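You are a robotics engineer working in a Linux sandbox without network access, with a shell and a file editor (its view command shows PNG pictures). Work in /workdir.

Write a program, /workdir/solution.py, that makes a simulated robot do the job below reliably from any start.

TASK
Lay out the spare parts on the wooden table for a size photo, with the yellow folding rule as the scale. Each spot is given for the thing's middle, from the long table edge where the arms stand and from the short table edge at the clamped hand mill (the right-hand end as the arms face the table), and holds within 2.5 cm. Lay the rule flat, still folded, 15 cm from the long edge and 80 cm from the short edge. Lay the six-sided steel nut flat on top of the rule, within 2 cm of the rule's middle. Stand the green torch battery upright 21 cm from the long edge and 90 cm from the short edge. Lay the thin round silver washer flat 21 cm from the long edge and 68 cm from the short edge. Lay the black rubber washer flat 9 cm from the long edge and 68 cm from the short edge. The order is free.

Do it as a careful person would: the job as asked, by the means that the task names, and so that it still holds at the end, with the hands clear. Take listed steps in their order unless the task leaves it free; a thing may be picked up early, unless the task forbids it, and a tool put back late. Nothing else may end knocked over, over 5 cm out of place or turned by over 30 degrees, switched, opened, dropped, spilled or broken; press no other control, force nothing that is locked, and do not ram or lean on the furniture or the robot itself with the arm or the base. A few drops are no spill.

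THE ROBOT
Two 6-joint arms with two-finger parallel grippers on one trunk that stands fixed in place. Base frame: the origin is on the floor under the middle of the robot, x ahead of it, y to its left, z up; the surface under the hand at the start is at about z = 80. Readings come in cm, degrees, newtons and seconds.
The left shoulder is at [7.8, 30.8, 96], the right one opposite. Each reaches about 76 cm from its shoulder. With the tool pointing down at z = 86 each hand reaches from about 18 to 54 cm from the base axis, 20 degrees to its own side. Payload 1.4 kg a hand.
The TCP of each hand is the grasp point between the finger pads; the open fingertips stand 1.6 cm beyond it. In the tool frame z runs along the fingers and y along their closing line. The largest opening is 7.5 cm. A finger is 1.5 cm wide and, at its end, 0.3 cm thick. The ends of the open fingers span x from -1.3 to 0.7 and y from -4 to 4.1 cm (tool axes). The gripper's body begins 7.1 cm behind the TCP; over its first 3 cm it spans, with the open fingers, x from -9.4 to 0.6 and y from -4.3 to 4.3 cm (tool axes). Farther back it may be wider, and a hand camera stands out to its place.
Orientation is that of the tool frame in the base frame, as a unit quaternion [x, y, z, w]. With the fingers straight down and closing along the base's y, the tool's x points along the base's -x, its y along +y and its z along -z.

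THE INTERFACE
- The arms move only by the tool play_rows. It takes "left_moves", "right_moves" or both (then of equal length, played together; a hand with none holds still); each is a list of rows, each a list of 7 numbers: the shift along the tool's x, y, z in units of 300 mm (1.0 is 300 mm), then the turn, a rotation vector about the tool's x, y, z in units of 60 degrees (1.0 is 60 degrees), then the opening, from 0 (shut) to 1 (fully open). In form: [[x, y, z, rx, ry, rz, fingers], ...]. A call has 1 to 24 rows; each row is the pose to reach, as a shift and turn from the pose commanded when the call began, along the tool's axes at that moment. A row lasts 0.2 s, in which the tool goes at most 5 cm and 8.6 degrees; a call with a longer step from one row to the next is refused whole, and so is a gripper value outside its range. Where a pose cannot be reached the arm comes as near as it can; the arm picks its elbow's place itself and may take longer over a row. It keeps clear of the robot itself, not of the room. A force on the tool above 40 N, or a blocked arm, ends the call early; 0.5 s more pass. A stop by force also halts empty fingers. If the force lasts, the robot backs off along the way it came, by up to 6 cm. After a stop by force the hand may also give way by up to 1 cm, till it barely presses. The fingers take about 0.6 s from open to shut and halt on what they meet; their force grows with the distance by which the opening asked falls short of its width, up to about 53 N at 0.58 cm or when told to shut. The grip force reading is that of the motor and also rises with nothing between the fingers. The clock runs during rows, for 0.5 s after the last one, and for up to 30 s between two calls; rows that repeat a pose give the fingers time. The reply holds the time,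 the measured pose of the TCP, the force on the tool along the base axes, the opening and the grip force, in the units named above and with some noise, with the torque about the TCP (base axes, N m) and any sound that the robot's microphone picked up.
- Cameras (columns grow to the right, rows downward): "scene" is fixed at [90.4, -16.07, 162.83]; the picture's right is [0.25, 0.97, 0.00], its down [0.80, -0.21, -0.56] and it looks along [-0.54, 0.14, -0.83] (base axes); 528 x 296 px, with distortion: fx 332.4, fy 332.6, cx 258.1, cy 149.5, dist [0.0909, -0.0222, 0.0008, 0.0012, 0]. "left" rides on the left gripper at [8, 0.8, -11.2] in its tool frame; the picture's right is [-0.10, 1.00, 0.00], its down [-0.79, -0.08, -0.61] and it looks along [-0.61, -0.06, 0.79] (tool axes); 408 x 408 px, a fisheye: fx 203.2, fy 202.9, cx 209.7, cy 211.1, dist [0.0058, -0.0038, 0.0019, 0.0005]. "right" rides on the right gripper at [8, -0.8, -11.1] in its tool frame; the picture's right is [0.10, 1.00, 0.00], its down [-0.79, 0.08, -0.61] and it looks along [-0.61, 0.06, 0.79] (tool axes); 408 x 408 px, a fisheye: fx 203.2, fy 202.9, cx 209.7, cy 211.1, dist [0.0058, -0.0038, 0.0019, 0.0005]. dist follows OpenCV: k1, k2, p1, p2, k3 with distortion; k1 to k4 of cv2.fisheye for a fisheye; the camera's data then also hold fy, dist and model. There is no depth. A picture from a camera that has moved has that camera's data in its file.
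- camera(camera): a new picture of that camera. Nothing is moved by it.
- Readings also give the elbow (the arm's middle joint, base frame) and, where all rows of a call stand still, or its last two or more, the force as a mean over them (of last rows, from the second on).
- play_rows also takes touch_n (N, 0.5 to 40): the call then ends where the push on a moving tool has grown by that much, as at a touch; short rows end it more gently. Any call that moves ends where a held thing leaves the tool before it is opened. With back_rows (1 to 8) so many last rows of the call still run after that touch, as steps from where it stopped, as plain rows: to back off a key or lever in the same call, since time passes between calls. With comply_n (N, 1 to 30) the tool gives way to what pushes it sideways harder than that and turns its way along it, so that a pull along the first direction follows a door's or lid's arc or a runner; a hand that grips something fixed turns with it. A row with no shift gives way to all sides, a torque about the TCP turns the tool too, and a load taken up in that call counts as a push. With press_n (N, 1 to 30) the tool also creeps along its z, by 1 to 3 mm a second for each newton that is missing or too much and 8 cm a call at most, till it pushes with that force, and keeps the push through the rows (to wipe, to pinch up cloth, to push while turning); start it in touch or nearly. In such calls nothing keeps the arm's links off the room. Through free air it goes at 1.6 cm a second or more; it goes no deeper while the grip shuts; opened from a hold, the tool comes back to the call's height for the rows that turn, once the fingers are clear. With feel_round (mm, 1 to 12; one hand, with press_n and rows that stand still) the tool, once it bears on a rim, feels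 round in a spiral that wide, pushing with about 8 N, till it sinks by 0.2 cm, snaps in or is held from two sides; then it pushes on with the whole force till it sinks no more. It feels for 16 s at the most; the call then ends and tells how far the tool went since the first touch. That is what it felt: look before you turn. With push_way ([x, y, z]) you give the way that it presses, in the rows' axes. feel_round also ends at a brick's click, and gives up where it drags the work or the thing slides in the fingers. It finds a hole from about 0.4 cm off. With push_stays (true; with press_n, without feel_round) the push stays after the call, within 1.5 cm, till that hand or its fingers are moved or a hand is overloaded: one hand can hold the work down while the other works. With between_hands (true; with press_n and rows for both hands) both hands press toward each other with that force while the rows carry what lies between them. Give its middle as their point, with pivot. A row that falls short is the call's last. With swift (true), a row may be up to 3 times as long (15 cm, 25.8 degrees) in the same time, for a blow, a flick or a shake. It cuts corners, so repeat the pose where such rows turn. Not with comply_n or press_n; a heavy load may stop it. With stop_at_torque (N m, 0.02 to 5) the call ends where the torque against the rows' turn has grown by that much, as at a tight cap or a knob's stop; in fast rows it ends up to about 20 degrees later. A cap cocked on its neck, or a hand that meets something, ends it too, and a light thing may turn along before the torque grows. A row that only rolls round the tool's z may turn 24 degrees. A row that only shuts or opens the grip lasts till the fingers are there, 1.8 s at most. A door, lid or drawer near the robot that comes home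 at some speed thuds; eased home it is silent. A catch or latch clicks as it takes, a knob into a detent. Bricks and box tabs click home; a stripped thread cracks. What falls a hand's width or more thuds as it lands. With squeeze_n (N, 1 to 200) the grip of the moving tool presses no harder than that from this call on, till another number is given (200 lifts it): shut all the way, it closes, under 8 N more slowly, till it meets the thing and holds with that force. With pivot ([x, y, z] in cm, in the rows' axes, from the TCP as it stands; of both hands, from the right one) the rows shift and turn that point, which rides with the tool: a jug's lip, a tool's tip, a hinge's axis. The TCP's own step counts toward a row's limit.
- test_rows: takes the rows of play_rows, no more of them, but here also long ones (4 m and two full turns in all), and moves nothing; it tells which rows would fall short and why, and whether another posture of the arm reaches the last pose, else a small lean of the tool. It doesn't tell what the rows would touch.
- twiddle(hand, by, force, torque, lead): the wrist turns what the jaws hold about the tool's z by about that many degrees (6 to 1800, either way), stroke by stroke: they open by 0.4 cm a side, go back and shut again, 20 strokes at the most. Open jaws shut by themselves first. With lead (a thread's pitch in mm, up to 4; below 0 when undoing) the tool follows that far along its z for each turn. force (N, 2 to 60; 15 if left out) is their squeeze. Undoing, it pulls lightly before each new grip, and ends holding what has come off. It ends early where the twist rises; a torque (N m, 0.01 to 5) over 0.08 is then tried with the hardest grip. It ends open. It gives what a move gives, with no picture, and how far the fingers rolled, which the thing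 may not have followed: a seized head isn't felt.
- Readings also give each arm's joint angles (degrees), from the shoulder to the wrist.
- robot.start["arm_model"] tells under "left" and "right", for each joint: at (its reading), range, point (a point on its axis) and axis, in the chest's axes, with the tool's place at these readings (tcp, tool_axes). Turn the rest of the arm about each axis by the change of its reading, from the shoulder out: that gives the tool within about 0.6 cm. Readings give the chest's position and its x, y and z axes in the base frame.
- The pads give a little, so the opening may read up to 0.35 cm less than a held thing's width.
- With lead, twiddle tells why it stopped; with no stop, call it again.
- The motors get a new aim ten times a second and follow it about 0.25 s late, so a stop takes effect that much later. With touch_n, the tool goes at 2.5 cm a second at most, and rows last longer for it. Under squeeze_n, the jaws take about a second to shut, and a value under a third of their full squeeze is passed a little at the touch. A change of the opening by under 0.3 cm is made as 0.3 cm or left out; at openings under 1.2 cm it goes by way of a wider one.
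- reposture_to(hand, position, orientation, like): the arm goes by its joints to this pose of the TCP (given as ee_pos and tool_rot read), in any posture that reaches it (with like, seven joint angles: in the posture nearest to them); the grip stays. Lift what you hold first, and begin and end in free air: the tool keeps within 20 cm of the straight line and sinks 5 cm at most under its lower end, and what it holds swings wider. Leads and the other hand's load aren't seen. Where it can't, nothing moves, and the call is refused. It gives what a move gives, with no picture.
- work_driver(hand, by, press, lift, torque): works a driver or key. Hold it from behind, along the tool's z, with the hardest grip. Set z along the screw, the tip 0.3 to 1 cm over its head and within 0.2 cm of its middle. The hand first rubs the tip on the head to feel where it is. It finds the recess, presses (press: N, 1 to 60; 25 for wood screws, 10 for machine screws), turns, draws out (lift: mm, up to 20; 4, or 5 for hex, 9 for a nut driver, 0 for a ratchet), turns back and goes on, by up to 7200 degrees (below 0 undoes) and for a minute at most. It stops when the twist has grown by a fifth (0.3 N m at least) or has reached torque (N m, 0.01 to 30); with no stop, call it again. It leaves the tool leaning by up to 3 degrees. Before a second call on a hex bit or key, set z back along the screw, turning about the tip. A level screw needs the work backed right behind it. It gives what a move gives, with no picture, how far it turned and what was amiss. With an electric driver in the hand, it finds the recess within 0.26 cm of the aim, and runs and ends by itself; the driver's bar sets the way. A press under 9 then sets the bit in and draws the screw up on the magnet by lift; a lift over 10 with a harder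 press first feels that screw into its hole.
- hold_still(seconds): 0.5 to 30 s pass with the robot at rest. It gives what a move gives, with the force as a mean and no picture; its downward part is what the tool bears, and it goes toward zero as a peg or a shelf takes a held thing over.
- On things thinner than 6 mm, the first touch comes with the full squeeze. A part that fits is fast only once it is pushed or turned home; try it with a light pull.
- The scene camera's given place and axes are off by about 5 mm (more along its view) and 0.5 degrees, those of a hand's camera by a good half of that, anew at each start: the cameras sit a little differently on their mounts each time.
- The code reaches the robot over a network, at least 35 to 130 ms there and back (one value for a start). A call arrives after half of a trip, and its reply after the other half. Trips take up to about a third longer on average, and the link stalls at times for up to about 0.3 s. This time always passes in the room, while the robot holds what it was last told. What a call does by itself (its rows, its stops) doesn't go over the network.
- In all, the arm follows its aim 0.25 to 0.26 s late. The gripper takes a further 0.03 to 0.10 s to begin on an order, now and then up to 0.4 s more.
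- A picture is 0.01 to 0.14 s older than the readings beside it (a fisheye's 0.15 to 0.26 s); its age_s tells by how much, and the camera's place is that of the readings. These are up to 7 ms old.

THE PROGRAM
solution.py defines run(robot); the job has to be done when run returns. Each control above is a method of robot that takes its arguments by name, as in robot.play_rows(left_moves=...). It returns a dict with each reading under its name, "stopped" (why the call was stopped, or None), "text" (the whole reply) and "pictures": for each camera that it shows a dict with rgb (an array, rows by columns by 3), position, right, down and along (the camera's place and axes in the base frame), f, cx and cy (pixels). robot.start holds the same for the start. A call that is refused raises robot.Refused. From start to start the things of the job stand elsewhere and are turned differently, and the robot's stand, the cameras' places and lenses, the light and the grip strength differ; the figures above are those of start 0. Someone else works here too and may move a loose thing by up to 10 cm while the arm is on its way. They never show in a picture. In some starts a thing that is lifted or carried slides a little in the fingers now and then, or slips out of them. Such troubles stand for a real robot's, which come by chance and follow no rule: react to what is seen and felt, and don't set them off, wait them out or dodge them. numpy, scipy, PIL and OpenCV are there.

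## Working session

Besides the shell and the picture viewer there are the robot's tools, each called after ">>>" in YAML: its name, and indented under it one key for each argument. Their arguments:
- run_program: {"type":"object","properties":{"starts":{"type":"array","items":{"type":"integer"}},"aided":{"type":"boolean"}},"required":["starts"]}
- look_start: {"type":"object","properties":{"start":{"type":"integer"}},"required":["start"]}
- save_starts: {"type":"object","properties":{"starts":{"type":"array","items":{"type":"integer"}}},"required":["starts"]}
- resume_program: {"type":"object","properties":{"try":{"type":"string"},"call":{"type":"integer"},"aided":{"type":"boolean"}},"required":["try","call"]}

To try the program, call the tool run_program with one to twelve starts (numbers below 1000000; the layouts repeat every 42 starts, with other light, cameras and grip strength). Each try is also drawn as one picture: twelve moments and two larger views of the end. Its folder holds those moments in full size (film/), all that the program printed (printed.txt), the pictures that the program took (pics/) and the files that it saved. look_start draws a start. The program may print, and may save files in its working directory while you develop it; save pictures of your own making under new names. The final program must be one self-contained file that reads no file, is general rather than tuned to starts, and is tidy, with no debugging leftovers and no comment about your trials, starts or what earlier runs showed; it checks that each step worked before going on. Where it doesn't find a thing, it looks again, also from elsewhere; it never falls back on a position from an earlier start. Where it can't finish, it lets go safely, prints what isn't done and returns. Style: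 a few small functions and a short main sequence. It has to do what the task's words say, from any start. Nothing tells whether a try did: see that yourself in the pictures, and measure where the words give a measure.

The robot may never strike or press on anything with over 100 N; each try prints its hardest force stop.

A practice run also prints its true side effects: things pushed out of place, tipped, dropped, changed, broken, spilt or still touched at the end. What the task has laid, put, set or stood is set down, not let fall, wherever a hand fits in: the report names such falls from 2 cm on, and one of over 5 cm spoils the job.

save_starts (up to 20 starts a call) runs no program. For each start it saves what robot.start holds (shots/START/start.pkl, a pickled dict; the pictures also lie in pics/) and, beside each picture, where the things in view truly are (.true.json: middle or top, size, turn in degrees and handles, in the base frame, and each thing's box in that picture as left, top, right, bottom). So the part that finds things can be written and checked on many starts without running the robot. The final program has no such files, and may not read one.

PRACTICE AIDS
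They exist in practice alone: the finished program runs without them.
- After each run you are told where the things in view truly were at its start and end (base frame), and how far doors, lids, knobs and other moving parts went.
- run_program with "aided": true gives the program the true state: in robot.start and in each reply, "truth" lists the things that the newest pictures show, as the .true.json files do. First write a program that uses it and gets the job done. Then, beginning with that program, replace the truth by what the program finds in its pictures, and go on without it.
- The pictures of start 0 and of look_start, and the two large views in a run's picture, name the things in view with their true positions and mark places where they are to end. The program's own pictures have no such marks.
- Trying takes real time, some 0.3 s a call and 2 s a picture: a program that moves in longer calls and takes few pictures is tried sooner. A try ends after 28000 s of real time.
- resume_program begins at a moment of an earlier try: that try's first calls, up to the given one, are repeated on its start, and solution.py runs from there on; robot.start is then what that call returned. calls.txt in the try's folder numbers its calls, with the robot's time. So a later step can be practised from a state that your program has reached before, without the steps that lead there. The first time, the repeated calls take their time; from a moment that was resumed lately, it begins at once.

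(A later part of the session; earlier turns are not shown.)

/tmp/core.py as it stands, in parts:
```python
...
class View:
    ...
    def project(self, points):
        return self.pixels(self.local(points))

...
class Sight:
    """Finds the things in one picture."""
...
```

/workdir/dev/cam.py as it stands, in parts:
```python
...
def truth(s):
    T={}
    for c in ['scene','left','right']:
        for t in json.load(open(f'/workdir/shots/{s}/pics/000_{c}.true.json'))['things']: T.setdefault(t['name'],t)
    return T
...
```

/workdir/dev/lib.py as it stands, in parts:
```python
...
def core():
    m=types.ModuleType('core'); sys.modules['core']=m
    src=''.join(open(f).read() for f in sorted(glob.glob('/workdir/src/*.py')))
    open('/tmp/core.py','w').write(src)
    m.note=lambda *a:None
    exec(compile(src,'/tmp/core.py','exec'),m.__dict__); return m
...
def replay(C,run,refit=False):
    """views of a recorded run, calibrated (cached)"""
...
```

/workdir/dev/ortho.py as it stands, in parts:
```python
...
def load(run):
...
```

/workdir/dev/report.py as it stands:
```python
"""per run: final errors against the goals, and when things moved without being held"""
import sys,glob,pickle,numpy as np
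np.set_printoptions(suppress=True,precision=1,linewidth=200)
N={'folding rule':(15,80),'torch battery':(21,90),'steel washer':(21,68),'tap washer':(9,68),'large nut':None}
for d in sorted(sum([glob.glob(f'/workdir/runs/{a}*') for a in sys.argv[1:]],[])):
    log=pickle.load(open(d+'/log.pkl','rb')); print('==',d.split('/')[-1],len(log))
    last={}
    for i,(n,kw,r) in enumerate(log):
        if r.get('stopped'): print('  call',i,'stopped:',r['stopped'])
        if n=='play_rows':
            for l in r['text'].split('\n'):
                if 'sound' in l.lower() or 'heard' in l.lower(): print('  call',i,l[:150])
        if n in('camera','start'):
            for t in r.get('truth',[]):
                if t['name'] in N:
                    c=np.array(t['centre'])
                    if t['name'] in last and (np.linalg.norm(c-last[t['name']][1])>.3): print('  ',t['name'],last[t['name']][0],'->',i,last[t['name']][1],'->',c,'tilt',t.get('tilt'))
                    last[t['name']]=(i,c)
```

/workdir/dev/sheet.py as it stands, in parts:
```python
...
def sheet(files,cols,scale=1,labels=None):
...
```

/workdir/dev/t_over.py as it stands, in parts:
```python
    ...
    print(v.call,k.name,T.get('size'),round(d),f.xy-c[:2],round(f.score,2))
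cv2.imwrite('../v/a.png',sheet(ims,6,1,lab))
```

>>> run_program:
  starts: [2,12,16,22,26,31]
  aided: true

```text
start 2: the program ran to its end; ended at 291 s after 224 calls; force stops 0; side effects: none; picture: runs/008_start2/film.png
truly, at the start (base frame, cm): folding rule middle [50.0, 13.0, 80.1], turned 150.0 degrees; work table middle [77.5, -3.0, 40.0], turned 90.0 degrees; large nut middle [60.3, -15.5, 80.4], turned -100.0 degrees; torch battery middle [52.8, 25.0, 83.0], turned 85.0 degrees; steel washer middle [43.7, -13.0, 80.1], turned -73.0 degrees; tap washer middle [52.1, -10.2, 80.2], turned 94.0 degrees; last rule leg middle [50.0, 13.0, 81.5], turned to 0.0 degrees (shut 0.0, open 180.0); fourth rule leg middle [50.0, 13.0, 81.2], turned to 0.0 degrees (shut 0.0, open 180.0); third rule leg middle [50.0, 13.0, 80.8], turned to -0.0 degrees (shut 0.0, open 180.0); second rule leg middle [50.0, 13.0, 80.5], turned to -0.0 degrees (shut 0.0, open 180.0); striped table cloth middle [55.9, 64.8, 80.1], its own corners [[71.3, 56.7, 80.1], [71.1, 57.5, 80.3], [41.3, 57.2, 80.2], [41.2, 57.4, 80.1]], 54% lying open
truly, at the end (base frame, cm): folding rule middle [50.4, -3.0, 80.1], turned -180.0 degrees; work table middle [77.5, -3.0, 40.0], turned 90.0 degrees; large nut middle [50.4, -2.8, 82.1], turned 92.0 degrees; torch battery middle [55.9, 7.0, 83.0], turned 66.0 degrees; steel washer middle [56.0, -14.7, 80.1], turned -104.0 degrees; tap washer middle [44.4, -14.8, 80.2], turned 95.0 degrees; last rule leg middle [50.4, -2.9, 81.5], turned to 0.1 degrees (shut 0.0, open 180.0); fourth rule leg middle [50.4, -2.9, 81.2], turned to 0.0 degrees (shut 0.0, open 180.0); third rule leg middle [50.4, -2.9, 80.8], turned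 to 0.1 degrees (shut 0.0, open 180.0); second rule leg middle [50.4, -3.0, 80.5], turned to 0.0 degrees (shut 0.0, open 180.0); water jug middle [50.7, -70.9, 88.5], turned -70.0 degrees; yellow dishcloth middle [68.3, 33.9, 81.9], its own corners [[64.0, 23.9, 80.1], [71.6, 33.8, 80.1], [67.3, 43.8, 80.1], [73.2, 32.0, 83.5]], 37% lying open
truly, parts that move: last rule leg turns from 0 (shut) to 180 (open) degrees: 0 at the start, 0 to 2.4 on the way, 0.1 at the end; fourth rule leg turns from 0 (shut) to 180 (open) degrees: 0 at the start, 0 to 0.5 on the way, 0 at the end; third rule leg turns from 0 (shut) to 180 (open) degrees: -0 at the start, -0 to 2.4 on the way, 0.1 at the end; second rule leg turns from 0 (shut) to 180 (open) degrees: -0 at the start, -0 to 0.1 on the way, 0 at the end
All five things are in place.

start 12: the program ran to its end; ended at 193 s after 137 calls; force stops 1, the hardest at 40 N; side effects: none; picture: runs/008_start12/film.png
truly, at the start (base frame, cm): folding rule middle [55.0, 13.0, 80.1], turned 150.0 degrees; work table middle [82.5, -3.0, 40.0], turned 90.0 degrees; large nut middle [64.6, -22.0, 80.4], turned -82.0 degrees; torch battery middle [45.8, 30.8, 83.0], turned 130.0 degrees; steel washer middle [45.2, -29.8, 80.1], turned 175.0 degrees; tap washer middle [58.1, -19.2, 80.2], turned -75.0 degrees; last rule leg middle [55.0, 13.0, 81.5], turned to 0.0 degrees (shut 0.0, open 180.0); fourth rule leg middle [55.0, 13.0, 81.2], turned to 0.0 degrees (shut 0.0, open 180.0); third rule leg middle [55.0, 13.0, 80.8], turned to -0.0 degrees (shut 0.0, open 180.0); second rule leg middle [55.0, 13.0, 80.5], turned to -0.0 degrees (shut 0.0, open 180.0); striped table cloth middle [60.9,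 64.8, 80.1], its own corners [[76.3, 56.7, 80.1], [76.1, 57.5, 80.3], [46.3, 57.2, 80.2], [46.2, 57.4, 80.1]], 54% lying open
truly, at the end (base frame, cm): folding rule middle [55.2, -3.0, 80.1], turned 157.0 degrees; work table middle [82.5, -3.0, 40.0], turned 90.0 degrees; large nut middle [56.1, -3.3, 82.1], turned -110.0 degrees; torch battery middle [60.8, 7.0, 83.0], turned 106.0 degrees; steel washer middle [61.5, -15.1, 80.1], turned -167.0 degrees; tap washer middle [49.4, -15.1, 80.2], turned -74.0 degrees; last rule leg middle [55.2, -3.0, 81.5], turned to 0.1 degrees (shut 0.0, open 180.0); fourth rule leg middle [55.2, -3.0, 81.2], turned to 0.0 degrees (shut 0.0, open 180.0); third rule leg middle [55.2, -3.0, 80.8], turned to 0.0 degrees (shut 0.0, open 180.0)
truly, parts that move: last rule leg turns from 0 (shut) to 180 (open) degrees: 0 at the start, 0 to 0.1 on the way, 0.1 at the end; fourth rule leg turns from 0 (shut) to 180 (open) degrees: 0 at the start, 0 to 0 on the way, 0 at the end; third rule leg turns from 0 (shut) to 180 (open) degrees: -0 at the start, -0 to 0.1 on the way, 0 at the end; second rule leg turns from 0 (shut) to 180 (open) degrees: -0 at the start, -0 to 0.1 on the way, 0 at the end
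All five things are in place.

start 16: the program ran to its end; ended at 264 s after 186 calls; force stops 0; side effects: folding rule doesn't lie flat; picture: runs/008_start16/film.png
truly, at the start (base frame, cm): folding rule middle [45.0, 13.0, 80.1], turned 150.0 degrees; work table middle [72.5, -3.0, 40.0], turned 90.0 degrees; large nut middle [40.9, -16.5, 80.4], turned 35.0 degrees; torch battery middle [47.8, 27.8, 83.0], turned -129.0 degrees; steel washer middle [36.9, -31.1, 80.1], turned 96.0 degrees; tap washer middle [46.5, -31.4, 80.2], turned 172.0 degrees; striped table cloth middle [50.9, 64.8, 80.1], its own corners [[66.3, 56.7, 80.1], [66.1, 57.5, 80.3], [36.3, 57.2, 80.2], [36.2, 57.4, 80.1]], 54% lying open; last rule leg middle [45.0, 13.0, 81.5], turned to 0.0 degrees (shut 0.0, open 180.0); fourth rule leg middle [45.0, 13.0, 81.2], turned to 0.0 degrees (shut 0.0, open 180.0); third rule leg middle [45.0, 13.0, 80.8], turned to -0.0 degrees (shut 0.0, open 180.0); second rule leg middle [45.0, 13.0, 80.5], turned to -0.0 degrees (shut 0.0, open 180.0); yellow dishcloth middle [63.3, 33.9, 81.9], its own corners [[59.0, 23.9, 80.1], [66.6, 33.8, 80.1], [62.3, 43.8, 80.1], [68.2, 32.0, 83.5]], 37% lying open; flat bread roll middle [68.9, -9.3, 82.3]
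truly, at the end (base frame, cm): folding rule middle [40.4, 11.2, 80.3], turned 150.0 degrees; work table middle [72.5, -3.0, 40.0], turned 90.0 degrees; large nut middle [45.8, -3.7, 80.8], turned 4.0 degrees; torch battery middle [50.9, 8.2, 83.0], turned -152.0 degrees; steel washer middle [51.3, -14.8, 80.1], turned 86.0 degrees; tap washer middle [39.4, -14.9, 80.2], turned 141.0 degrees; last rule leg middle [41.6, 15.9, 81.0], turned to 28.0 degrees (shut 0.0, open 180.0); fourth rule leg middle [40.4, 11.2, 81.3], turned to 1.1 degrees (shut 0.0, open 180.0); third rule leg middle [40.5, 11.3, 80.9], turned to 0.1 degrees (shut 0.0, open 180.0); second rule leg middle [40.4, 11.2, 80.6], turned to 0.1 degrees (shut 0.0, open 180.0); yellow dishcloth middle [63.3, 33.9, 81.9], its own corners [[59.0, 23.9, 80.1], [66.6, 33.8, 80.1], [62.3, 43.8, 80.1], [68.2, 32.0, 83.5]], 37% lying open; water jug middle [45.7, -70.9, 88.5], turned -70.0 degrees; striped table cloth middle [50.9, 64.8, 80.1], its own corners [[66.3, 56.7, 80.1], [66.1, 57.5, 80.3], [36.3, 57.2, 80.2], [36.2, 57.4, 80.1]], 54% lying open; half lime middle [67.0, -33.0, 80.9], turned 90.0 degrees; spoon middle [65.0, -50.0, 80.3], turned -170.0 degrees; half lime middle [67.0, -38.0, 80.9], turned 90.0 degrees
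truly, parts that move: last rule leg turns from 0 (shut) to 180 (open) degrees: 0 at the start, 0 to 28.3 on the way, 28 at the end; fourth rule leg turns from 0 (shut) to 180 (open) degrees: 0 at the start, 0 to 1.6 on the way, 1.1 at the end; third rule leg turns from 0 (shut) to 180 (open) degrees: -0 at the start, -0 to 1.2 on the way, 0.1 at the end; second rule leg turns from 0 (shut) to 180 (open) degrees: -0 at the start, -0 to 0.2 on the way, 0.1 at the end
Stopped: the steel nut is nowhere in sight
Not in place: folding rule, steel nut

start 22: the program ran to its end; ended at 295 s after 228 calls; force stops 0; side effects: battery tipped; folding rule doesn't lie flat; picture: runs/008_start22/film.png
truly, at the start (base frame, cm): folding rule middle [45.0, 18.0, 80.1], turned 150.0 degrees; work table middle [72.5, 2.0, 40.0], turned 90.0 degrees; large nut middle [46.5, -1.6, 80.4], turned -135.0 degrees; torch battery middle [47.6, 32.2, 83.0], turned -115.0 degrees; steel washer middle [36.6, -11.6, 80.1], turned 26.0 degrees; tap washer middle [47.7, -20.2, 80.2], turned -178.0 degrees; last rule leg middle [45.0, 18.0, 81.5], turned to 0.0 degrees (shut 0.0, open 180.0); fourth rule leg middle [45.0, 18.0, 81.2], turned to 0.0 degrees (shut 0.0, open 180.0); third rule leg middle [45.0, 18.0, 80.8], turned to -0.0 degrees (shut 0.0, open 180.0); second rule leg middle [45.0, 18.0, 80.5], turned to -0.0 degrees (shut 0.0, open 180.0); teaspoon middle [65.0, 17.0, 80.3], turned 170.0 degrees
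truly, at the end (base frame, cm): folding rule middle [44.6, 20.1, 82.4], turned -179.0 degrees; work table middle [72.5, 2.0, 40.0], turned 90.0 degrees; large nut middle [45.7, 18.9, 80.4], turned 145.0 degrees; torch battery middle [49.7, 17.3, 81.6], turned -180.0 degrees; steel washer middle [51.2, -9.7, 80.1], turned -6.0 degrees; tap washer middle [39.4, -9.8, 80.2], turned -156.0 degrees; last rule leg middle [44.4, 20.1, 83.7], turned to 0.0 degrees (shut 0.0, open 180.0); fourth rule leg middle [44.4, 20.1, 83.4], turned to 0.0 degrees (shut 0.0, open 180.0); third rule leg middle [44.5, 20.1, 83.0], turned to 0.1 degrees (shut 0.0, open 180.0); second rule leg middle [44.6, 20.1, 82.7], turned to 0.1 degrees (shut 0.0, open 180.0); water jug middle [45.7, -66.0, 88.5], turned -70.0 degrees; yellow dishcloth middle [63.3, 38.9, 81.9], its own corners [[59.0, 28.9, 80.1], [66.6, 38.8, 80.1], [62.3, 48.8, 80.1], [68.2, 37.0, 83.5]], 37% lying open; spoon middle [65.0, -45.0, 80.3], turned -170.0 degrees; half lime middle [67.0, -33.0, 80.9], turned 90.0 degrees; half lime middle [67.0, -28.0, 80.9], turned 90.0 degrees; teaspoon middle [65.0, 17.0, 80.3], turned 170.0 degrees
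truly, parts that move: last rule leg turns from 0 (shut) to 180 (open) degrees: 0 at the start, 0 to 0.6 on the way, 0 at the end; fourth rule leg turns from 0 (shut) to 180 (open) degrees: 0 at the start, 0 to 0.1 on the way, 0 at the end; third rule leg turns from 0 (shut) to 180 (open) degrees: -0 at the start, -0 to 0.3 on the way, 0.1 at the end; second rule leg turns from 0 (shut) to 180 (open) degrees: -0 at the start, -0 to 0.1 on the way, 0.1 at the end
Stopped: the folding rule can't be made out from close by
Not in place: folding rule, steel nut

start 26: the program ran to its end; ended at 174 s after 120 calls; force stops 0; side effects: none; picture: runs/008_start26/film.png
truly, at the start (base frame, cm): folding rule middle [45.0, 13.0, 80.1], turned 150.0 degrees; work table middle [72.5, -3.0, 40.0], turned 90.0 degrees; large nut middle [53.0, -6.8, 80.4], turned 158.0 degrees; torch battery middle [43.5, 29.8, 83.0], turned -85.0 degrees; steel washer middle [41.6, -15.4, 80.1], turned -144.0 degrees; tap washer middle [50.5, -17.7, 80.2], turned -50.0 degrees; last rule leg middle [45.0, 13.0, 81.5], turned to 0.0 degrees (shut 0.0, open 180.0); fourth rule leg middle [45.0, 13.0, 81.2], turned to 0.0 degrees (shut 0.0, open 180.0); third rule leg middle [45.0, 13.0, 80.8], turned to -0.0 degrees (shut 0.0, open 180.0); second rule leg middle [45.0, 13.0, 80.5], turned to -0.0 degrees (shut 0.0, open 180.0); teaspoon middle [65.0, 12.0, 80.3], turned 170.0 degrees; flat bread roll middle [68.9, -9.3, 82.3]; yellow dishcloth middle [63.3, 33.9, 81.9], its own corners [[59.0, 23.9, 80.1], [66.6, 33.8, 80.1], [62.3, 43.8, 80.1], [68.2, 32.0, 83.5]], 37% lying open; bread plate middle [69.0, -9.0, 80.9], turned 90.0 degrees
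truly, at the end (base frame, cm): folding rule middle [45.5, -3.0, 80.1], turned 180.0 degrees; work table middle [72.5, -3.0, 40.0], turned 90.0 degrees; large nut middle [45.5, -3.0, 82.1], turned 97.0 degrees; torch battery middle [51.1, 7.1, 83.0], turned -111.0 degrees; steel washer middle [51.4, -14.8, 80.1], turned -104.0 degrees; tap washer middle [39.5, -14.9, 80.2], turned -84.0 degrees; last rule leg middle [45.5, -2.9, 81.5], turned to 0.2 degrees (shut 0.0, open 180.0); fourth rule leg middle [45.5, -3.0, 81.2], turned to 0.0 degrees (shut 0.0, open 180.0); yellow dishcloth middle [63.3, 33.9, 81.9], its own corners [[59.0, 23.9, 80.1], [66.6, 33.8, 80.1], [62.3, 43.8, 80.1], [68.2, 32.0, 83.5]], 37% lying open; third rule leg middle [45.5, -3.0, 80.8], turned to 0.1 degrees (shut 0.0, open 180.0); second rule leg middle [45.5, -3.0, 80.5], turned to 0.0 degrees (shut 0.0, open 180.0); water jug middle [45.7, -70.9, 88.5], turned -70.0 degrees; half lime middle [67.0, -33.0, 80.9], turned 90.0 degrees; striped table cloth middle [50.9, 64.8, 80.1], its own corners [[66.3, 56.7, 80.1], [66.1, 57.5, 80.3], [36.3, 57.2, 80.2], [36.2, 57.4, 80.1]], 54% lying open; half lime middle [67.0, -38.0, 80.9], turned 90.0 degrees; spoon middle [65.0, -50.0, 80.3], turned -170.0 degrees
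truly, parts that move: last rule leg turns from 0 (shut) to 180 (open) degrees: 0 at the start, 0 to 0.2 on the way, 0.2 at the end; fourth rule leg turns from 0 (shut) to 180 (open) degrees: 0 at the start, 0 to 0 on the way, 0 at the end; third rule leg turns from 0 (shut) to 180 (open) degrees: -0 at the start, -0 to 0.1 on the way, 0.1 at the end; second rule leg turns from 0 (shut) to 180 (open) degrees: -0 at the start, -0 to -0 on the way, 0 at the end
All five things are in place.

start 31: the program ran to its end; ended at 167 s after 121 calls; force stops 0; side effects: none; picture: runs/008_start31/film.png
truly, at the start (base frame, cm): folding rule middle [45.0, 13.0, 80.1], turned 150.0 degrees; work table middle [72.5, -3.0, 40.0], turned 90.0 degrees; large nut middle [55.6, -19.0, 80.4], turned 162.0 degrees; torch battery middle [34.7, 21.0, 83.0], turned -3.0 degrees; steel washer middle [37.2, -18.1, 80.1], turned 138.0 degrees; tap washer middle [38.3, -11.3, 80.2], turned -36.0 degrees; striped table cloth middle [50.9, 64.8, 80.1], its own corners [[66.3, 56.7, 80.1], [66.1, 57.5, 80.3], [36.3, 57.2, 80.2], [36.2, 57.4, 80.1]], 54% lying open; last rule leg middle [45.0, 13.0, 81.5], turned to 0.0 degrees (shut 0.0, open 180.0); fourth rule leg middle [45.0, 13.0, 81.2], turned to 0.0 degrees (shut 0.0, open 180.0); third rule leg middle [45.0, 13.0, 80.8], turned to -0.0 degrees (shut 0.0, open 180.0); second rule leg middle [45.0, 13.0, 80.5], turned to -0.0 degrees (shut 0.0, open 180.0); yellow dishcloth middle [63.3, 33.9, 81.9], its own corners [[59.0, 23.9, 80.1], [66.6, 33.8, 80.1], [62.3, 43.8, 80.1], [68.2, 32.0, 83.5]], 37% lying open
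truly, at the end (base frame, cm): folding rule middle [45.6, -3.1, 80.1], turned 180.0 degrees; work table middle [72.5, -3.0, 40.0], turned 90.0 degrees; large nut middle [45.7, -3.3, 82.1], turned 156.0 degrees; torch battery middle [51.0, 7.0, 83.0], turned -11.0 degrees; steel washer middle [50.8, -14.9, 80.1], turned 106.0 degrees; tap washer middle [39.2, -14.8, 80.2], turned -31.0 degrees; yellow dishcloth middle [63.3, 33.9, 81.9], its own corners [[59.0, 23.9, 80.1], [66.6, 33.8, 80.1], [62.3, 43.8, 80.1], [68.2, 32.0, 83.5]], 37% lying open; last rule leg middle [45.6, -3.0, 81.5], turned to 0.3 degrees (shut 0.0, open 180.0); fourth rule leg middle [45.6, -3.1, 81.2], turned to 0.0 degrees (shut 0.0, open 180.0); third rule leg middle [45.6, -3.1, 80.8], turned to 0.2 degrees (shut 0.0, open 180.0); second rule leg middle [45.6, -3.1, 80.5], turned to -0.0 degrees (shut 0.0, open 180.0); water jug middle [45.7, -70.9, 88.5], turned -70.0 degrees; half lime middle [67.0, -33.0, 80.9], turned 90.0 degrees; striped table cloth middle [50.9, 64.8, 80.1], its own corners [[66.3, 56.7, 80.1], [66.1, 57.5, 80.3], [36.3, 57.2, 80.2], [36.2, 57.4, 80.1]], 54% lying open; half lime middle [67.0, -38.0, 80.9], turned 90.0 degrees; spoon middle [65.0, -50.0, 80.3], turned -170.0 degrees
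truly, parts that move: last rule leg turns from 0 (shut) to 180 (open) degrees: 0 at the start, 0 to 0.3 on the way, 0.3 at the end; fourth rule leg turns from 0 (shut) to 180 (open) degrees: 0 at the start, 0 to 0 on the way, 0 at the end; third rule leg turns from 0 (shut) to 180 (open) degrees: -0 at the start, -0 to 0.2 on the way, 0.2 at the end; second rule leg turns from 0 (shut) to 180 (open) degrees: -0 at the start, -0 to -0 on the way, -0 at the end
All five things are in place.
```

```bash
cd /workdir; python dev/report.py 008; for s in 16 22; do echo == $s; grep -v "  lower " runs/008_start$s/notes.txt | cut -c1-190; done
```

```text
== 008_start12 138
   tap washer 26 -> 30 [ 58.1 -19.2  80.2] -> [ 53.7 -18.8  80.2] tilt 0
   tap washer 30 -> 39 [ 53.7 -18.8  80.2] -> [ 49.1 -18.5  80.2] tilt 0
  call 53 stopped: stopped in row 1 (right hand): the force on the tool passed its limit at 40 N (the readings are from after the stop); the commanded pose is now the measured one
   tap washer 44 -> 57 [ 49.1 -18.5  80.2] -> [ 49.4 -15.1  80.2] tilt 0
   steel washer 61 -> 74 [ 45.2 -29.8  80.1] -> [ 61.5 -15.1  80.1] tilt 0
   folding rule 79 -> 93 [55.  13.  80.1] -> [55.2 -3.  80.1] tilt 0
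   torch battery 96 -> 109 [45.8 30.8 83. ] -> [60.8  7.  83. ] tilt 0
   large nut 113 -> 126 [ 64.6 -22.   80.4] -> [56.1 -3.3 82.1] tilt 0
== 008_start16 187
   tap washer 30 -> 43 [ 46.5 -31.4  80.2] -> [ 39.4 -14.9  80.2] tilt 0
   steel washer 47 -> 60 [ 36.9 -31.1  80.1] -> [ 51.3 -14.8  80.1] tilt 0
   folding rule 65 -> 78 [45.  13.  80.1] -> [45.4 -1.9 80.1] tilt 0
   torch battery 81 -> 94 [47.8 27.8 83. ] -> [50.9  8.2 83. ] tilt 0
   large nut 98 -> 111 [ 40.9 -16.5  80.4] -> [45.7 -3.7 80.8] tilt 90
   folding rule 130 -> 144 [45.5 -1.8 80.1] -> [40.4 11.2 80.3] tilt 8
== 008_start2 225
   steel washer 30 -> 43 [ 43.7 -13.   80.1] -> [ 56.  -14.7  80.1] tilt 0
   tap washer 47 -> 61 [ 52.1 -10.2  80.2] -> [ 44.4 -14.8  80.2] tilt 0
   folding rule 66 -> 79 [50.  13.  80.1] -> [50.3 -3.2 80.1] tilt 0
   torch battery 82 -> 95 [52.8 25.  83. ] -> [55.9  7.  83. ] tilt 0
   large nut 99 -> 112 [ 60.3 -15.5  80.4] -> [50.7 -3.  82.1] tilt 0
   folding rule 116 -> 129 [50.3 -3.2 80.1] -> [50.7 -3.5 80.1] tilt 0
   large nut 116 -> 129 [50.7 -3.  82.1] -> [50.6 -3.4 82.1] tilt 0
   folding rule 141 -> 154 [50.7 -3.5 80.1] -> [51.1 -3.8 80.1] tilt 0
   large nut 141 -> 154 [50.6 -3.4 82.1] -> [51.5 -3.1 82.1] tilt 0
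   large nut 166 -> 179 [51.5 -3.1 82.1] -> [48.3  9.  80.4] tilt 0
   folding rule 183 -> 197 [51.1 -3.9 80.1] -> [50.4 -3.  80.1] tilt 0
   large nut 201 -> 215 [48.3  9.  80.4] -> [50.4 -2.8 82.1] tilt 0
== 008_start22 229
   tap washer 30 -> 43 [ 47.7 -20.2  80.2] -> [39.4 -9.8 80.2] tilt 0
   steel washer 47 -> 60 [ 36.6 -11.6  80.1] -> [51.2 -9.7 80.1] tilt 0
   folding rule 65 -> 79 [45.  18.  80.1] -> [45.6  2.1 80.1] tilt 0
   torch battery 82 -> 95 [47.6 32.2 83. ] -> [51.1 12.1 83. ] tilt 0
   large nut 99 -> 113 [46.5 -1.6 80.4] -> [45.6  2.2 82.1] tilt 0
   folding rule 132 -> 145 [45.6  2.1 80.1] -> [45.4  2.6 80.1] tilt 0
   large nut 132 -> 145 [45.6  2.2 82.1] -> [45.8 18.9 80.4] tilt 0
   folding rule 153 -> 167 [45.4  2.6 80.1] -> [45.7 19.8 82.4] tilt 12
   torch battery 153 -> 167 [51.1 12.1 83. ] -> [50.7 16.7 81.6] tilt 90
   folding rule 187 -> 196 [45.7 19.8 82.4] -> [44.6 20.1 82.4] tilt 12
   torch battery 187 -> 196 [50.7 16.7 81.6] -> [49.7 17.3 81.6] tilt 90
== 008_start26 121
   steel washer 30 -> 43 [ 41.6 -15.4  80.1] -> [ 51.4 -14.8  80.1] tilt 0
   tap washer 45 -> 58 [ 50.5 -17.7  80.2] -> [ 39.5 -14.9  80.2] tilt 0
   folding rule 63 -> 77 [45.  13.  80.1] -> [45.5 -3.  80.1] tilt 0
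   torch battery 80 -> 94 [43.5 29.8 83. ] -> [51.1  7.1 83. ] tilt 0
   large nut 98 -> 111 [53.  -6.8 80.4] -> [45.5 -3.  82.1] tilt 0
== 008_start31 122
   tap washer 30 -> 43 [ 38.3 -11.3  80.2] -> [ 39.2 -14.8  80.2] tilt 0
   steel washer 47 -> 60 [ 37.2 -18.1  80.1] -> [ 50.8 -14.9  80.1] tilt 0
   folding rule 65 -> 79 [45.  13.  80.1] -> [45.6 -3.1 80.1] tilt 0
   torch battery 82 -> 95 [34.7 21.  83. ] -> [51.  7. 83.] tilt 0
   large nut 99 -> 112 [ 55.6 -19.   80.4] -> [45.7 -3.3 82.1] tilt 0
== 16
survey [ 30.08 -82.5 ] {'left': 135, 'right': 359} ('folding rule', array([44.73, 12.6 ])) ('battery', array([48.08, 27.81])) ('silver washer', array([ 36.76, -30.83])) ('rubber washer', arr
confirm 30 rubber washer [(array([ 46.27, -31.1 ]), 0, 1.0)] [0.73 0.42 0.63 1.   0.   1.42]
TRANSFER 31 rubber washer right take [ 46.14 -31.1   81.6 ] -2 lean 0 7.6 put [ 38.98 -14.43  81.6 ] -35 0.5
  gripped 1.67 [-0.03  0.    1.64]
  carried True 1.7 1.67 [-0.05 -0.08 -0.3 ]
confirm 43 rubber washer [(array([ 39.11, -14.77]), 0, 1.0)] [0.77 0.56 0.64 1.   0.05 4.03]
confirm 47 silver washer [(array([ 36.63, -30.93]), 0, 1.0)] [ 0.5   0.76  0.47  1.    0.   -2.79]
TRANSFER 48 silver washer right take [ 36.5  -30.93  81.6 ] -2 lean 0 9.0 put [ 50.95 -14.48  81.6 ] -11 8.0
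  gripped 2.26 [0.02 0.   1.66]
  carried True 1.4 2.24 [ 0.12 -0.26  0.42]
confirm 60 silver washer [(array([ 51.25, -14.53]), 0, 1.0)] [ 0.49  0.74  0.47  1.    0.   -1.95]
confirm 65 folding rule [(array([44.64, 12.54]), 150, 1.0)] []
TRANSFER 66 folding rule left take [44.34 12.72 81.77] -30 lean 8 8.9 put [44.73 -2.5  81.77] 0 7.2
  gripped 1.56 [-0.05  0.    1.88]
  carried True 1.4 1.56 [0.03 0.02 0.28]
confirm 78 folding rule [(array([45.22, -2.54]), 180, 1.0)] []
confirm 81 battery [(array([48.03, 27.56]), 0, 1.0)] []
TRANSFER 82 battery left take [47.64 27.58 83.88] -3 lean 10 9.0 put [50.73  7.67 83.88] -27 4.5
  gripped 3.2 [0.22 0.   3.61]
  carried True 1.4 3.2 [-0.05  0.12  0.01]
confirm 94 battery [(array([51.08,  7.45]), 0, 0.88)] []
confirm 98 steel nut [(array([ 40.63, -16.12]), 5, 1.0)] [ 0.91  0.54  0.83  1.    0.07 -4.51]
TRANSFER 99 steel nut right take [ 40.56 -16.02  81.75] -55 lean 0 0.7 put [45.09 -2.52 83.4 ] -10 5.5
  gripped 1.84 [-0.18  0.    1.68]
  carried True 3.0500000000000056 1.84 [ 0.14 -0.1   0.43]
confirm 111 steel nut [] []
SEARCH steel nut [45.22 -2.54]
  found [45.82 -4.57] 6
confirm 130 folding rule [(array([45.27, -2.32]), -180, 1.0)] []
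TRANSFER 131 folding rule left take [44.92 -2.32 81.77] 0 lean 8 -0.4 put [40.73 15.5  81.77] 0 3.7
  gripped 1.48 [0.15 0.   3.35]
  carried True 5.9 1.48 [-0.07 -0.03 -0.46]
confirm 144 folding rule [] []
SEARCH folding rule [41.08 15.5 ]
  found [40.15 10.74] 2
confirm 153 steel nut [] []
SEARCH steel nut [45.82 -4.57]
== 22
survey [ 30.3  -77.87] {'left': 119, 'right': 347} ('folding rule', array([45.3 , 17.92])) ('battery', array([47.99, 32.42])) ('silver washer', array([ 36.69, -11.63])) ('rubber washer', arr
confirm 30 rubber washer [(array([ 47.74, -20.22]), 0, 1.0)] [0.81 0.48 0.66 1.   0.   4.03]
TRANSFER 31 rubber washer right take [ 47.62 -20.25  81.6 ] 13 lean 0 8.8 put [39.19 -9.94 81.6 ] 31 0.9
  gripped 1.68 [-0.08 -0.    1.61]
  carried True 1.4 1.68 [-0.02 -0.1  -0.46]
confirm 43 rubber washer [(array([39.43, -9.77]), 0, 1.0)] [0.84 0.51 0.7  1.   0.   6.48]
confirm 47 silver washer [(array([ 36.62, -11.57]), 0, 1.0)] [ 0.53  0.79  0.51  1.    0.05 -2.97]
TRANSFER 48 silver washer right take [ 36.42 -11.7   81.64] 31 lean 4 1.5 put [51.06 -9.84 81.64] -6 4.7
  gripped 2.18 [-0.05 -0.    1.66]
  carried True 1.7 2.18 [-0.02  0.12  0.53]
confirm 60 silver washer [(array([51.57, -9.87]), 0, 1.0)] [ 0.49  0.75  0.48  1.    0.   -1.92]
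confirm 65 folding rule [(array([44.76, 18.2 ]), 150, 1.0)] []
TRANSFER 66 folding rule left take [44.55 18.32 81.74] -30 lean 4 8.2 put [45.06  2.1  81.74] 8 1.3
  gripped 1.56 [-0.01 -0.    1.82]
  carried True 1.4 1.56 [0.03 0.07 0.42]
confirm 79 folding rule [(array([45.75,  2.13]), -173, 1.0)] []
confirm 82 battery [(array([47.9 , 32.49]), 0, 0.82)] []
TRANSFER 83 battery left take [47.5  32.46 83.88] 3 lean 10 9.0 put [50.94 12.28 83.88] -22 4.3
  gripped 3.18 [0.33 0.   3.75]
  carried True 1.4 3.18 [-0.23  0.12  0.01]
confirm 95 battery [(array([51.56, 11.95]), 0, 1.0)] []
confirm 99 steel nut [(array([46.74, -1.48]), 15, 1.0)] [ 0.84  0.54  0.75  1.    0.   -2.39]
TRANSFER 100 steel nut right take [46.62 -1.93 81.84] 75 lean 12 0.9 put [45.29  2.05 83.49] 9 3.9
  gripped 1.84 [-0.04  0.    1.88]
  carried True 3.0500000000000056 1.84 [ 0.17 -0.11  0.32]
confirm 113 steel nut [] []
SEARCH steel nut [45.75  2.13]
  found [46.74  3.81] 6
confirm 132 folding rule [(array([45.62,  1.94]), -173, 1.0), (array([45.76,  1.95]), -173, 1.0)] []
TRANSFER 133 folding rule left take [45.27  1.9  81.77] 7 lean 8 -0.5 put [44.95 20.13 81.77] 0 2.5
  gripped 1.79 [-0.14 -0.    1.94]
  carried True 5.600000000000001 1.79 [ 0.   -0.04 -0.47]
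confirm 145 folding rule [] []
SEARCH folding rule [45.3  20.13]
  found [45.61  2.65] 2
confirm 153 folding rule [(array([45.49,  2.51]), -173, 1.0)] []
TRANSFER 154 folding rule left take [45.25  2.48 81.74] 7 lean 4 -0.2 put [45.06 20.13 81.74] 0 2.2
  gripped 1.56 [-0.15 -0.    1.88]
  carried True 5.9 1.56 [-0.04  0.03 -0.65]
confirm 167 folding rule [] []
SEARCH folding rule [45.3  20.13]
  found [49.79 19.54] 2
confirm 175 steel nut [] []
SEARCH steel nut [46.74  3.81]
  found [52.58 14.38] 4
confirm 187 steel nut [(array([52.38, 13.85]), -18, 0.54)] [ 0.51  0.46  0.48  0.82  0.   -3.4 ]
TRANSFER 188 steel nut left take [52.04 13.96 81.82] -18 lean 8 -0.6 put [43.    8.31 81.82] -30 1.9
  gripped 0.0 [ 0.11 -0.    1.87]
SEARCH steel nut [52.22 14.02]
  found [45.96 19.16] 2
confirm 201 folding rule [(array([46.85, 20.43]), -179, 1.0)] []
confirm 205 folding rule [] []
SEARCH folding rule [46.85 20.43]
  found [47.93 19.96] 2
confirm 212 folding rule [] []
SEARCH folding rule [47.93 19.96]
  found [48.07 20.2 ] 2
confirm 219 folding rule [] []
SEARCH folding rule [48.07 20.2 ]
  found [47.93 19.72] 2
confirm 226 folding rule [(array([44.25, 20.3 ]), -179, 1.0)] []
```

```bash
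cd /workdir; for s in 12; do echo == $s; cut -c1-170 runs/008_start$s/notes.txt | head -32; done;  for s in 2; do echo == $s; grep -v "  lower " runs/008_start$s/notes.txt | cut -c1-170 | tail -36; done
```

```text
== 12
survey [ 40.29 -83.42] {'left': 124, 'right': 319} ('folding rule', array([55.01, 12.92])) ('battery', array([46.13, 31.06])) ('silver washer', array([ 45.28, -30.15])) (
confirm 30 rubber washer [(array([ 57.63, -19.4 ]), 0, 1.0)] [0.78 0.47 0.52 1.   0.   1.08]
TRANSFER 31 rubber washer right take [ 57.23 -19.48  81.72] 11 lean 20 3.3 put [ 48.91 -15.55  81.72] 19 8.2
  lower 1.3 [ 0.08 -0.28  1.43] lag [ 0.08 -0.28  0.43]
  lower 0.5 [0.18 0.06 0.99] lag [ 0.26 -0.22  0.93]
  lower -0.3 [0.06 0.01 0.09] lag [ 0.32 -0.21  1.29]
  gripped 0.0 [ 0.41 -0.    1.78]
SEARCH rubber washer [ 57.36 -19.4 ]
  found [ 49.32 -18.84] 2
confirm 44 rubber washer [(array([ 49.12, -18.77]), 0, 1.0)] [0.8  0.5  0.67 1.   0.   4.97]
TRANSFER 45 rubber washer right take [ 48.99 -18.8   81.6 ] 14 lean 0 6.8 put [ 49.17 -15.46  81.6 ] 19 7.8
  lower 1.3 [ 0.26 -0.1   1.78] lag [ 0.26 -0.1   0.78]
  lower 0.5 [-0.04 -0.06  0.37] lag [ 0.22 -0.16  0.65]
  lower -0.3 [0.02 0.04 0.07] lag [ 0.24 -0.12  1.02]
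  gripped 1.71 [-0.04 -0.    1.69]
  carried True 1.4 1.71 [-0.03 -0.06  0.49]
  lower 1.3 [-0.01 -0.04  1.57] lag [-0.01 -0.04  0.57]
  lower 0.5 [0.22 0.04 0.7 ] lag [ 0.21 -0.    0.77]
confirm 57 rubber washer [(array([ 49.36, -15.25]), 0, 1.0)] [0.82 0.53 0.66 1.   0.   5.54]
confirm 61 silver washer [(array([ 45.38, -30.25]), 0, 1.0)] [ 0.52  0.77  0.51  1.    0.   -3.62]
TRANSFER 62 silver washer right take [ 44.99 -30.25  81.7 ] 0 lean 28 9.0 put [ 60.91 -15.52  81.7 ] 15 4.0
  lower 1.3 [ 0.21 -0.    1.56] lag [ 0.21 -0.    0.56]
  lower 0.5 [ 0.06 -0.    0.51] lag [ 0.27 -0.    0.57]
  lower -0.3 [ 0.01 -0.01  0.11] lag [ 0.29 -0.02  0.98]
  gripped 2.2 [0.67 0.   1.67]
  carried True 1.4 2.2 [ 0.09 -0.24  0.62]
  lower 1.3 [ 0.01 -0.23  1.58] lag [ 0.01 -0.23  0.58]
  lower 0.5 [0.25 0.04 1.  ] lag [ 0.26 -0.19  1.07]
  lower -0.15 [0.19 0.04 0.05] lag [ 0.45 -0.16  1.1 ]
confirm 74 silver washer [(array([ 61.69, -15.35]), 0, 1.0)] [ 0.51  0.78  0.51  1.    0.   -5.13]
confirm 79 folding rule [(array([55.3 , 12.64]), 150, 1.0)] []
TRANSFER 80 folding rule left take [54.55 13.07 81.8 ] -30 lean 28 7.0 put [54.49 -3.09 81.8 ] -22 6.7
== 2
confirm 129 steel nut [(array([50.56, -3.16]), -30, 1.0)] [ 0.92  0.64  0.81  1.    0.   -3.44]
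confirm 132 rubber washer [(array([ 44.42, -14.7 ]), 0, 1.0)] [0.61 0.41 0.56 1.   0.   3.68]
confirm 134 silver washer [(array([ 56.27, -14.67]), 0, 1.0)] [ 0.4   0.64  0.39  1.    0.04 -6.92]
confirm 134 folding rule [(array([51.44, -3.03]), 146, 1.0)] [ 0.4   0.64  0.39  1.    0.04 -6.92]
confirm 134 steel nut [(array([50.86, -3.26]), -22, 1.0)] [ 0.89  0.68  0.79  1.    0.   -3.27]
confirm 137 battery [(array([56.19,  7.22]), 0, 1.0)] []
confirm 141 steel nut [(array([50.66, -2.96]), -30, 1.0)] [ 0.8   0.66  0.71  1.    0.01 -6.59]
TRANSFER 142 steel nut right take [50.17 -3.24 83.51] 30 lean 16 4.9 put [50.89 -2.89 83.51] -14 5.6
  gripped 1.84 [ 0.25 -0.    1.93]
  carried True 3.0500000000000056 1.84 [0.06 0.04 0.37]
confirm 154 steel nut [(array([51.64, -2.93]), -12, 1.0)] [ 0.88  0.64  0.78  1.    0.   -4.36]
confirm 157 rubber washer [(array([ 44.45, -14.64]), 0, 1.0)] [0.63 0.41 0.56 1.   0.   3.66]
confirm 159 silver washer [(array([ 56.17, -14.7 ]), 0, 1.0)] [ 0.41  0.65  0.38  1.    0.1  -6.9 ]
confirm 159 folding rule [(array([51.32, -3.53]), 140, 1.0)] [ 0.41  0.65  0.38  1.    0.1  -6.9 ]
confirm 159 steel nut [(array([51.71, -3.1 ]), -25, 1.0)] [ 0.87  0.65  0.75  1.    0.   -3.34]
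confirm 162 battery [(array([56.21,  7.13]), 0, 1.0)] []
confirm 166 steel nut [(array([51.48, -2.77]), -10, 1.0)] [ 0.78  0.62  0.68  1.    0.   -6.97]
TRANSFER 167 steel nut right take [51.05 -3.28 83.51] 50 lean 24 5.0 put [47.64  8.77 81.86] 43 2.2
  gripped 1.84 [ 0.21 -0.    2.02]
  carried True 3.0500000000000056 1.84 [ 0.15 -0.12  0.42]
confirm 179 steel nut [(array([48.3,  9.4]), -20, 1.0)] [ 0.8   0.62  0.71  1.    0.   -6.86]
confirm 183 folding rule [(array([51.45, -3.45]), 146, 1.0)] []
TRANSFER 184 folding rule right take [50.98 -3.12 81.81] -34 lean 16 5.0 put [49.56 -2.77 81.81] 0 4.1
  gripped 1.56 [0.01 0.   1.97]
  carried True 1.4 1.56 [-0.1  -0.43 -0.83]
confirm 197 folding rule [(array([50.24, -2.81]), 180, 1.0)] []
confirm 201 steel nut [(array([48.37,  9.43]), -18, 1.0)] [ 0.79  0.63  0.7   1.    0.   -6.96]
TRANSFER 202 steel nut right take [47.88  8.98 81.86] 42 lean 24 2.1 put [49.57 -2.83 83.51] 2 5.0
  gripped 1.84 [0.45 0.   2.05]
  carried True 3.0500000000000056 1.84 [-0.3   0.25 -0.61]
confirm 215 steel nut [(array([50.57, -2.71]), 0, 1.0)] [ 0.79  0.55  0.73  1.    0.   -2.93]
confirm 218 rubber washer [(array([ 44.38, -14.67]), 0, 1.0)] [0.62 0.41 0.56 1.   0.   3.78]
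confirm 220 silver washer [(array([ 56.34, -14.63]), 0, 1.0)] [ 0.41  0.63  0.37  1.    0.07 -6.88]
confirm 220 folding rule [(array([50.87, -2.73]), -180, 1.0)] [ 0.41  0.63  0.37  1.    0.07 -6.88]
confirm 220 steel nut [(array([50.77, -2.71]), 12, 1.0)] [ 0.86  0.64  0.76  1.    0.   -2.7 ]
confirm 223 battery [(array([56.22,  7.19]), 0, 1.0)] []
```

```bash
cd /workdir/dev; cat > calls.py <<'E'
import sys,pickle,numpy as np
np.set_printoptions(suppress=True,precision=2,linewidth=200)
log=pickle.load(open(f'/workdir/runs/{sys.argv[1]}/log.pkl','rb'))
for i in range(int(sys.argv[2]),int(sys.argv[3])+1):
    n,kw,r=log[i]
    if n=='camera': print(i,n,kw); continue
    s='left' if 'left_moves' in kw else 'right'; m=kw.get(s+'_moves',[[0]*7])
    print(i,r['clock'],s,len(m),np.array(m[-1])*[30,30,30,60,60,60,7.5],r[s+'_ee_pos'],'F',r[s+'_wrist_force'],r[s+'_opening'],r[s+'_finger_force'],(r['stopped'] or '')[:60])
E
python calls.py 008_start12 26 57
```

```text
26 camera {'camera': 'left'}
27 55.5 left 9 [ 29.58  12.56  -6.46  -2.89   4.23 -43.22   7.5 ] [28.21, 34.11, 99.57] F [2.7, 0.0, 0.8] 7.47 0.0 
28 57.7 right 8 [-28.86  14.12   9.42  -5.03 -17.49 -13.73   3.3 ] [56.96, -20.2, 91.39] F [-11.1, -1.6, -2.1] 3.25 0.0 
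29 59.1 right 4 [ 0.9  -0.36  5.88 -0.    0.    0.    3.3 ] [58.0, -19.94, 85.71] F [-1.6, -1.0, 1.9] 3.25 0.0 
30 camera {'camera': 'right'}
31 60.5 right 3 [ 1.27  0.16  2.13  0.01  0.02 -0.    3.3 ] [57.31, -19.84, 82.72] F [3.4, 0.4, 1.6] 3.25 0.0 
32 61.2 right 1 [ 0.3   0.24  0.9   0.01  0.02 -0.    3.3 ] [57.41, -19.51, 82.27] F [1.7, 0.4, 2.7] 3.25 0.0 
33 62.2 right 2 [ 0.57 -0.07  1.15 -0.   -0.    0.    3.3 ] [57.29, -19.55, 81.37] F [5.8, -0.3, 5.6] 3.25 0.1 
34 64.8 right 2 [0. 0. 0. 0. 0. 0. 0.] [57.36, -19.48, 81.37] F [0.8, 1.3, 3.8] 0.0 0.9 
35 65.8 right 2 [-0.73 -0.17 -1.11  0.09 -1.25  0.05  3.3 ] [57.39, -19.36, 81.42] F [-0.8, 0.2, -0.3] 3.29 0.1 
36 67.0 right 3 [-1.33  0.2  -2.12  0.    0.01 -0.    3.3 ] [57.72, -19.2, 83.71] F [-6.2, -0.9, 0.0] 3.29 0.1 
37 68.3 right 3 [-1.17  0.48 -6.72 -0.24  0.08  0.04  3.3 ] [56.63, -19.46, 89.62] F [-3.3, -0.6, -2.8] 3.29 0.0 
38 69.5 right 3 [ -6.39  -0.58   1.49   0.73 -13.82  -1.43   7.5 ] [63.18, -18.33, 91.87] F [-4.4, -0.6, -0.5] 7.47 0.1 
39 camera {'camera': 'right'}
40 70.8 right 3 [ 4.91  0.48 -3.41 -0.31  6.14  0.42  7.5 ] [57.33, -19.5, 90.76] F [4.9, 0.7, 0.2] 7.47 0.1 
41 camera {'camera': 'right'}
42 73.0 right 5 [ 8.83  2.74 -3.76 -2.07 28.89 -0.78  3.3 ] [47.43, -19.52, 91.25] F [-14.5, -3.4, -3.4] 4.77 0.0 
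43 74.6 right 5 [-2.04 -0.51  5.9   0.   -0.   -0.    3.3 ] [49.21, -19.0, 85.56] F [-4.3, -1.7, 1.1] 3.29 0.1 
44 camera {'camera': 'right'}
45 76.0 right 3 [ 0.08 -0.04  2.41  0.    0.01  0.    3.3 ] [49.25, -18.9, 83.28] F [1.9, 0.1, 2.0] 3.29 0.1 
46 76.9 right 2 [0.18 0.08 1.3  0.01 0.01 0.   3.3 ] [48.94, -18.85, 81.87] F [0.9, 0.4, 1.8] 3.29 0.0 
47 77.8 right 1 [-0.08 -0.    0.67  0.    0.    0.    3.3 ] [49.0, -18.75, 81.57] F [-5.5, -2.5, 3.0] 3.29 0.1 
48 79.8 right 2 [0. 0. 0. 0. 0. 0. 0.] [49.02, -18.69, 81.59] F [1.7, -0.2, 3.2] 1.71 12.8 
49 81.0 right 3 [-0.63  0.05 -2.97 -0.01 -0.01 -0.    0.  ] [49.59, -18.6, 83.88] F [-4.7, -0.3, -0.4] 1.71 12.5 
50 81.9 right 2 [-0.65  2.97  0.69  0.14  0.26 -4.15  0.  ] [49.24, -15.57, 83.49] F [-6.1, -1.8, 0.3] 1.71 12.0 
51 82.7 right 1 [-0.01 -0.03  0.4  -0.    0.    0.    0.  ] [49.26, -15.55, 83.17] F [-7.2, -2.7, -0.1] 1.71 12.9 
52 83.7 right 2 [-0.06 -0.04  1.06  0.    0.    0.    0.  ] [49.49, -15.47, 82.3] F [0.1, 1.7, 1.7] 1.71 12.4 
53 84.7 right 1 [ 0.19 -0.02  0.86  0.    0.    0.    0.  ] [49.34, -15.47, 81.64] F [1.2, 0.7, -0.1] 1.71 12.3 stopped in row 1 (right hand): the force on the tool passed 
54 85.7 right 2 [ 0.26  0.    0.96 -0.06  0.79 -0.13  3.3 ] [49.49, -16.01, 81.63] F [5.6, -0.4, 3.8] 3.29 0.0 
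55 86.9 right 3 [ 0.06 -0.37 -3.4  -0.02 -0.05 -0.    3.3 ] [49.04, -16.3, 83.28] F [-0.8, 0.1, -1.6] 3.29 0.0 
56 87.9 right 2 [-0.1   0.6  -0.92  0.02  0.04  0.    3.3 ] [49.19, -15.87, 84.43] F [-0.4, -0.4, -1.2] 3.29 0.0 
57 camera {'camera': 'right'}
```

```bash
cd /workdir/dev; cat > t_crop.py <<'E'
from lib import *; from sheet import *
C=core(); ims=[];lab=[]
name=sys.argv[1]; Z=float(sys.argv[2])
for a in sys.argv[3:]:
    run,calls=a.split(':'); cal,V,log=replay(C,run)
    for v in V:
        if v.call in map(int,calls.split(',')):
            T=v.truth.get(name)
            if not T: continue
            c=np.array(T['centre']); H=int(135/Z)
            u=v.project(c); M=np.array([[1/Z,0,u[0]-H],[0,1/Z,u[1]-H]])
            ims.append(cv2.warpAffine(v.rgb[...,::-1].copy(),M,(int(2*H*Z),)*2,flags=cv2.INTER_CUBIC|cv2.WARP_INVERSE_MAP)); lab.append(f'{run[4:]} {v.call}')
            s=C.Sight(v); m=np.dstack([s.masks['grey'],s.masks['yellow'],s.masks['yellow']|s.masks['grey']]).astype(np.uint8)*200+np.uint8(~s.clear[...,None])*np.uint8([0,50,0])
            ims.append(cv2.warpAffine(m,M,(int(2*H*Z),)*2,flags=cv2.INTER_NEAREST|cv2.WARP_INVERSE_MAP)); lab.append('')
cv2.imwrite('../v/a.png',sheet(ims,6,1,lab))
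E
grep -v "  lower " ../runs/008_start2/notes.txt | cut -c1-170 | sed -n 22,36p; python t_crop.py "large nut" 4 008_start22:113,116,118,120,122,124,126 008_start2:112,116 008_start16:111,114,116
```

```text
confirm 99 steel nut [(array([ 60.29, -15.3 ]), -12, 1.0)] [ 0.81  0.55  0.73  1.    0.   -2.66]
TRANSFER 100 steel nut right take [ 59.63 -15.16  81.86] -13 lean 24 1.6 put [49.6  -2.68 83.51] -29 6.4
  gripped 1.84 [ 0.09 -0.    2.01]
  carried True 3.0500000000000056 1.84 [ 0.19 -0.05 -0.78]
confirm 112 steel nut [(array([50.88, -2.8 ]), -28, 1.0)] [ 0.61  0.55  0.79  0.97  0.   -1.94]
confirm 116 steel nut [(array([50.81, -2.93]), -25, 1.0)] [ 0.7   0.58  0.61  1.    0.19 -7.07]
TRANSFER 117 steel nut right take [50.34 -3.25 83.51] 35 lean 16 4.3 put [49.69 -2.73 83.51] -29 6.4
  gripped 1.84 [ 0.22 -0.    1.94]
  carried True 3.0500000000000056 1.84 [ 0.07 -0.07  0.42]
confirm 129 steel nut [(array([50.56, -3.16]), -30, 1.0)] [ 0.92  0.64  0.81  1.    0.   -3.44]
confirm 132 rubber washer [(array([ 44.42, -14.7 ]), 0, 1.0)] [0.61 0.41 0.56 1.   0.   3.68]
confirm 134 silver washer [(array([ 56.27, -14.67]), 0, 1.0)] [ 0.4   0.64  0.39  1.    0.04 -6.92]
confirm 134 folding rule [(array([51.44, -3.03]), 146, 1.0)] [ 0.4   0.64  0.39  1.    0.04 -6.92]
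confirm 134 steel nut [(array([50.86, -3.26]), -22, 1.0)] [ 0.89  0.68  0.79  1.    0.   -3.27]
confirm 137 battery [(array([56.19,  7.22]), 0, 1.0)] []
```

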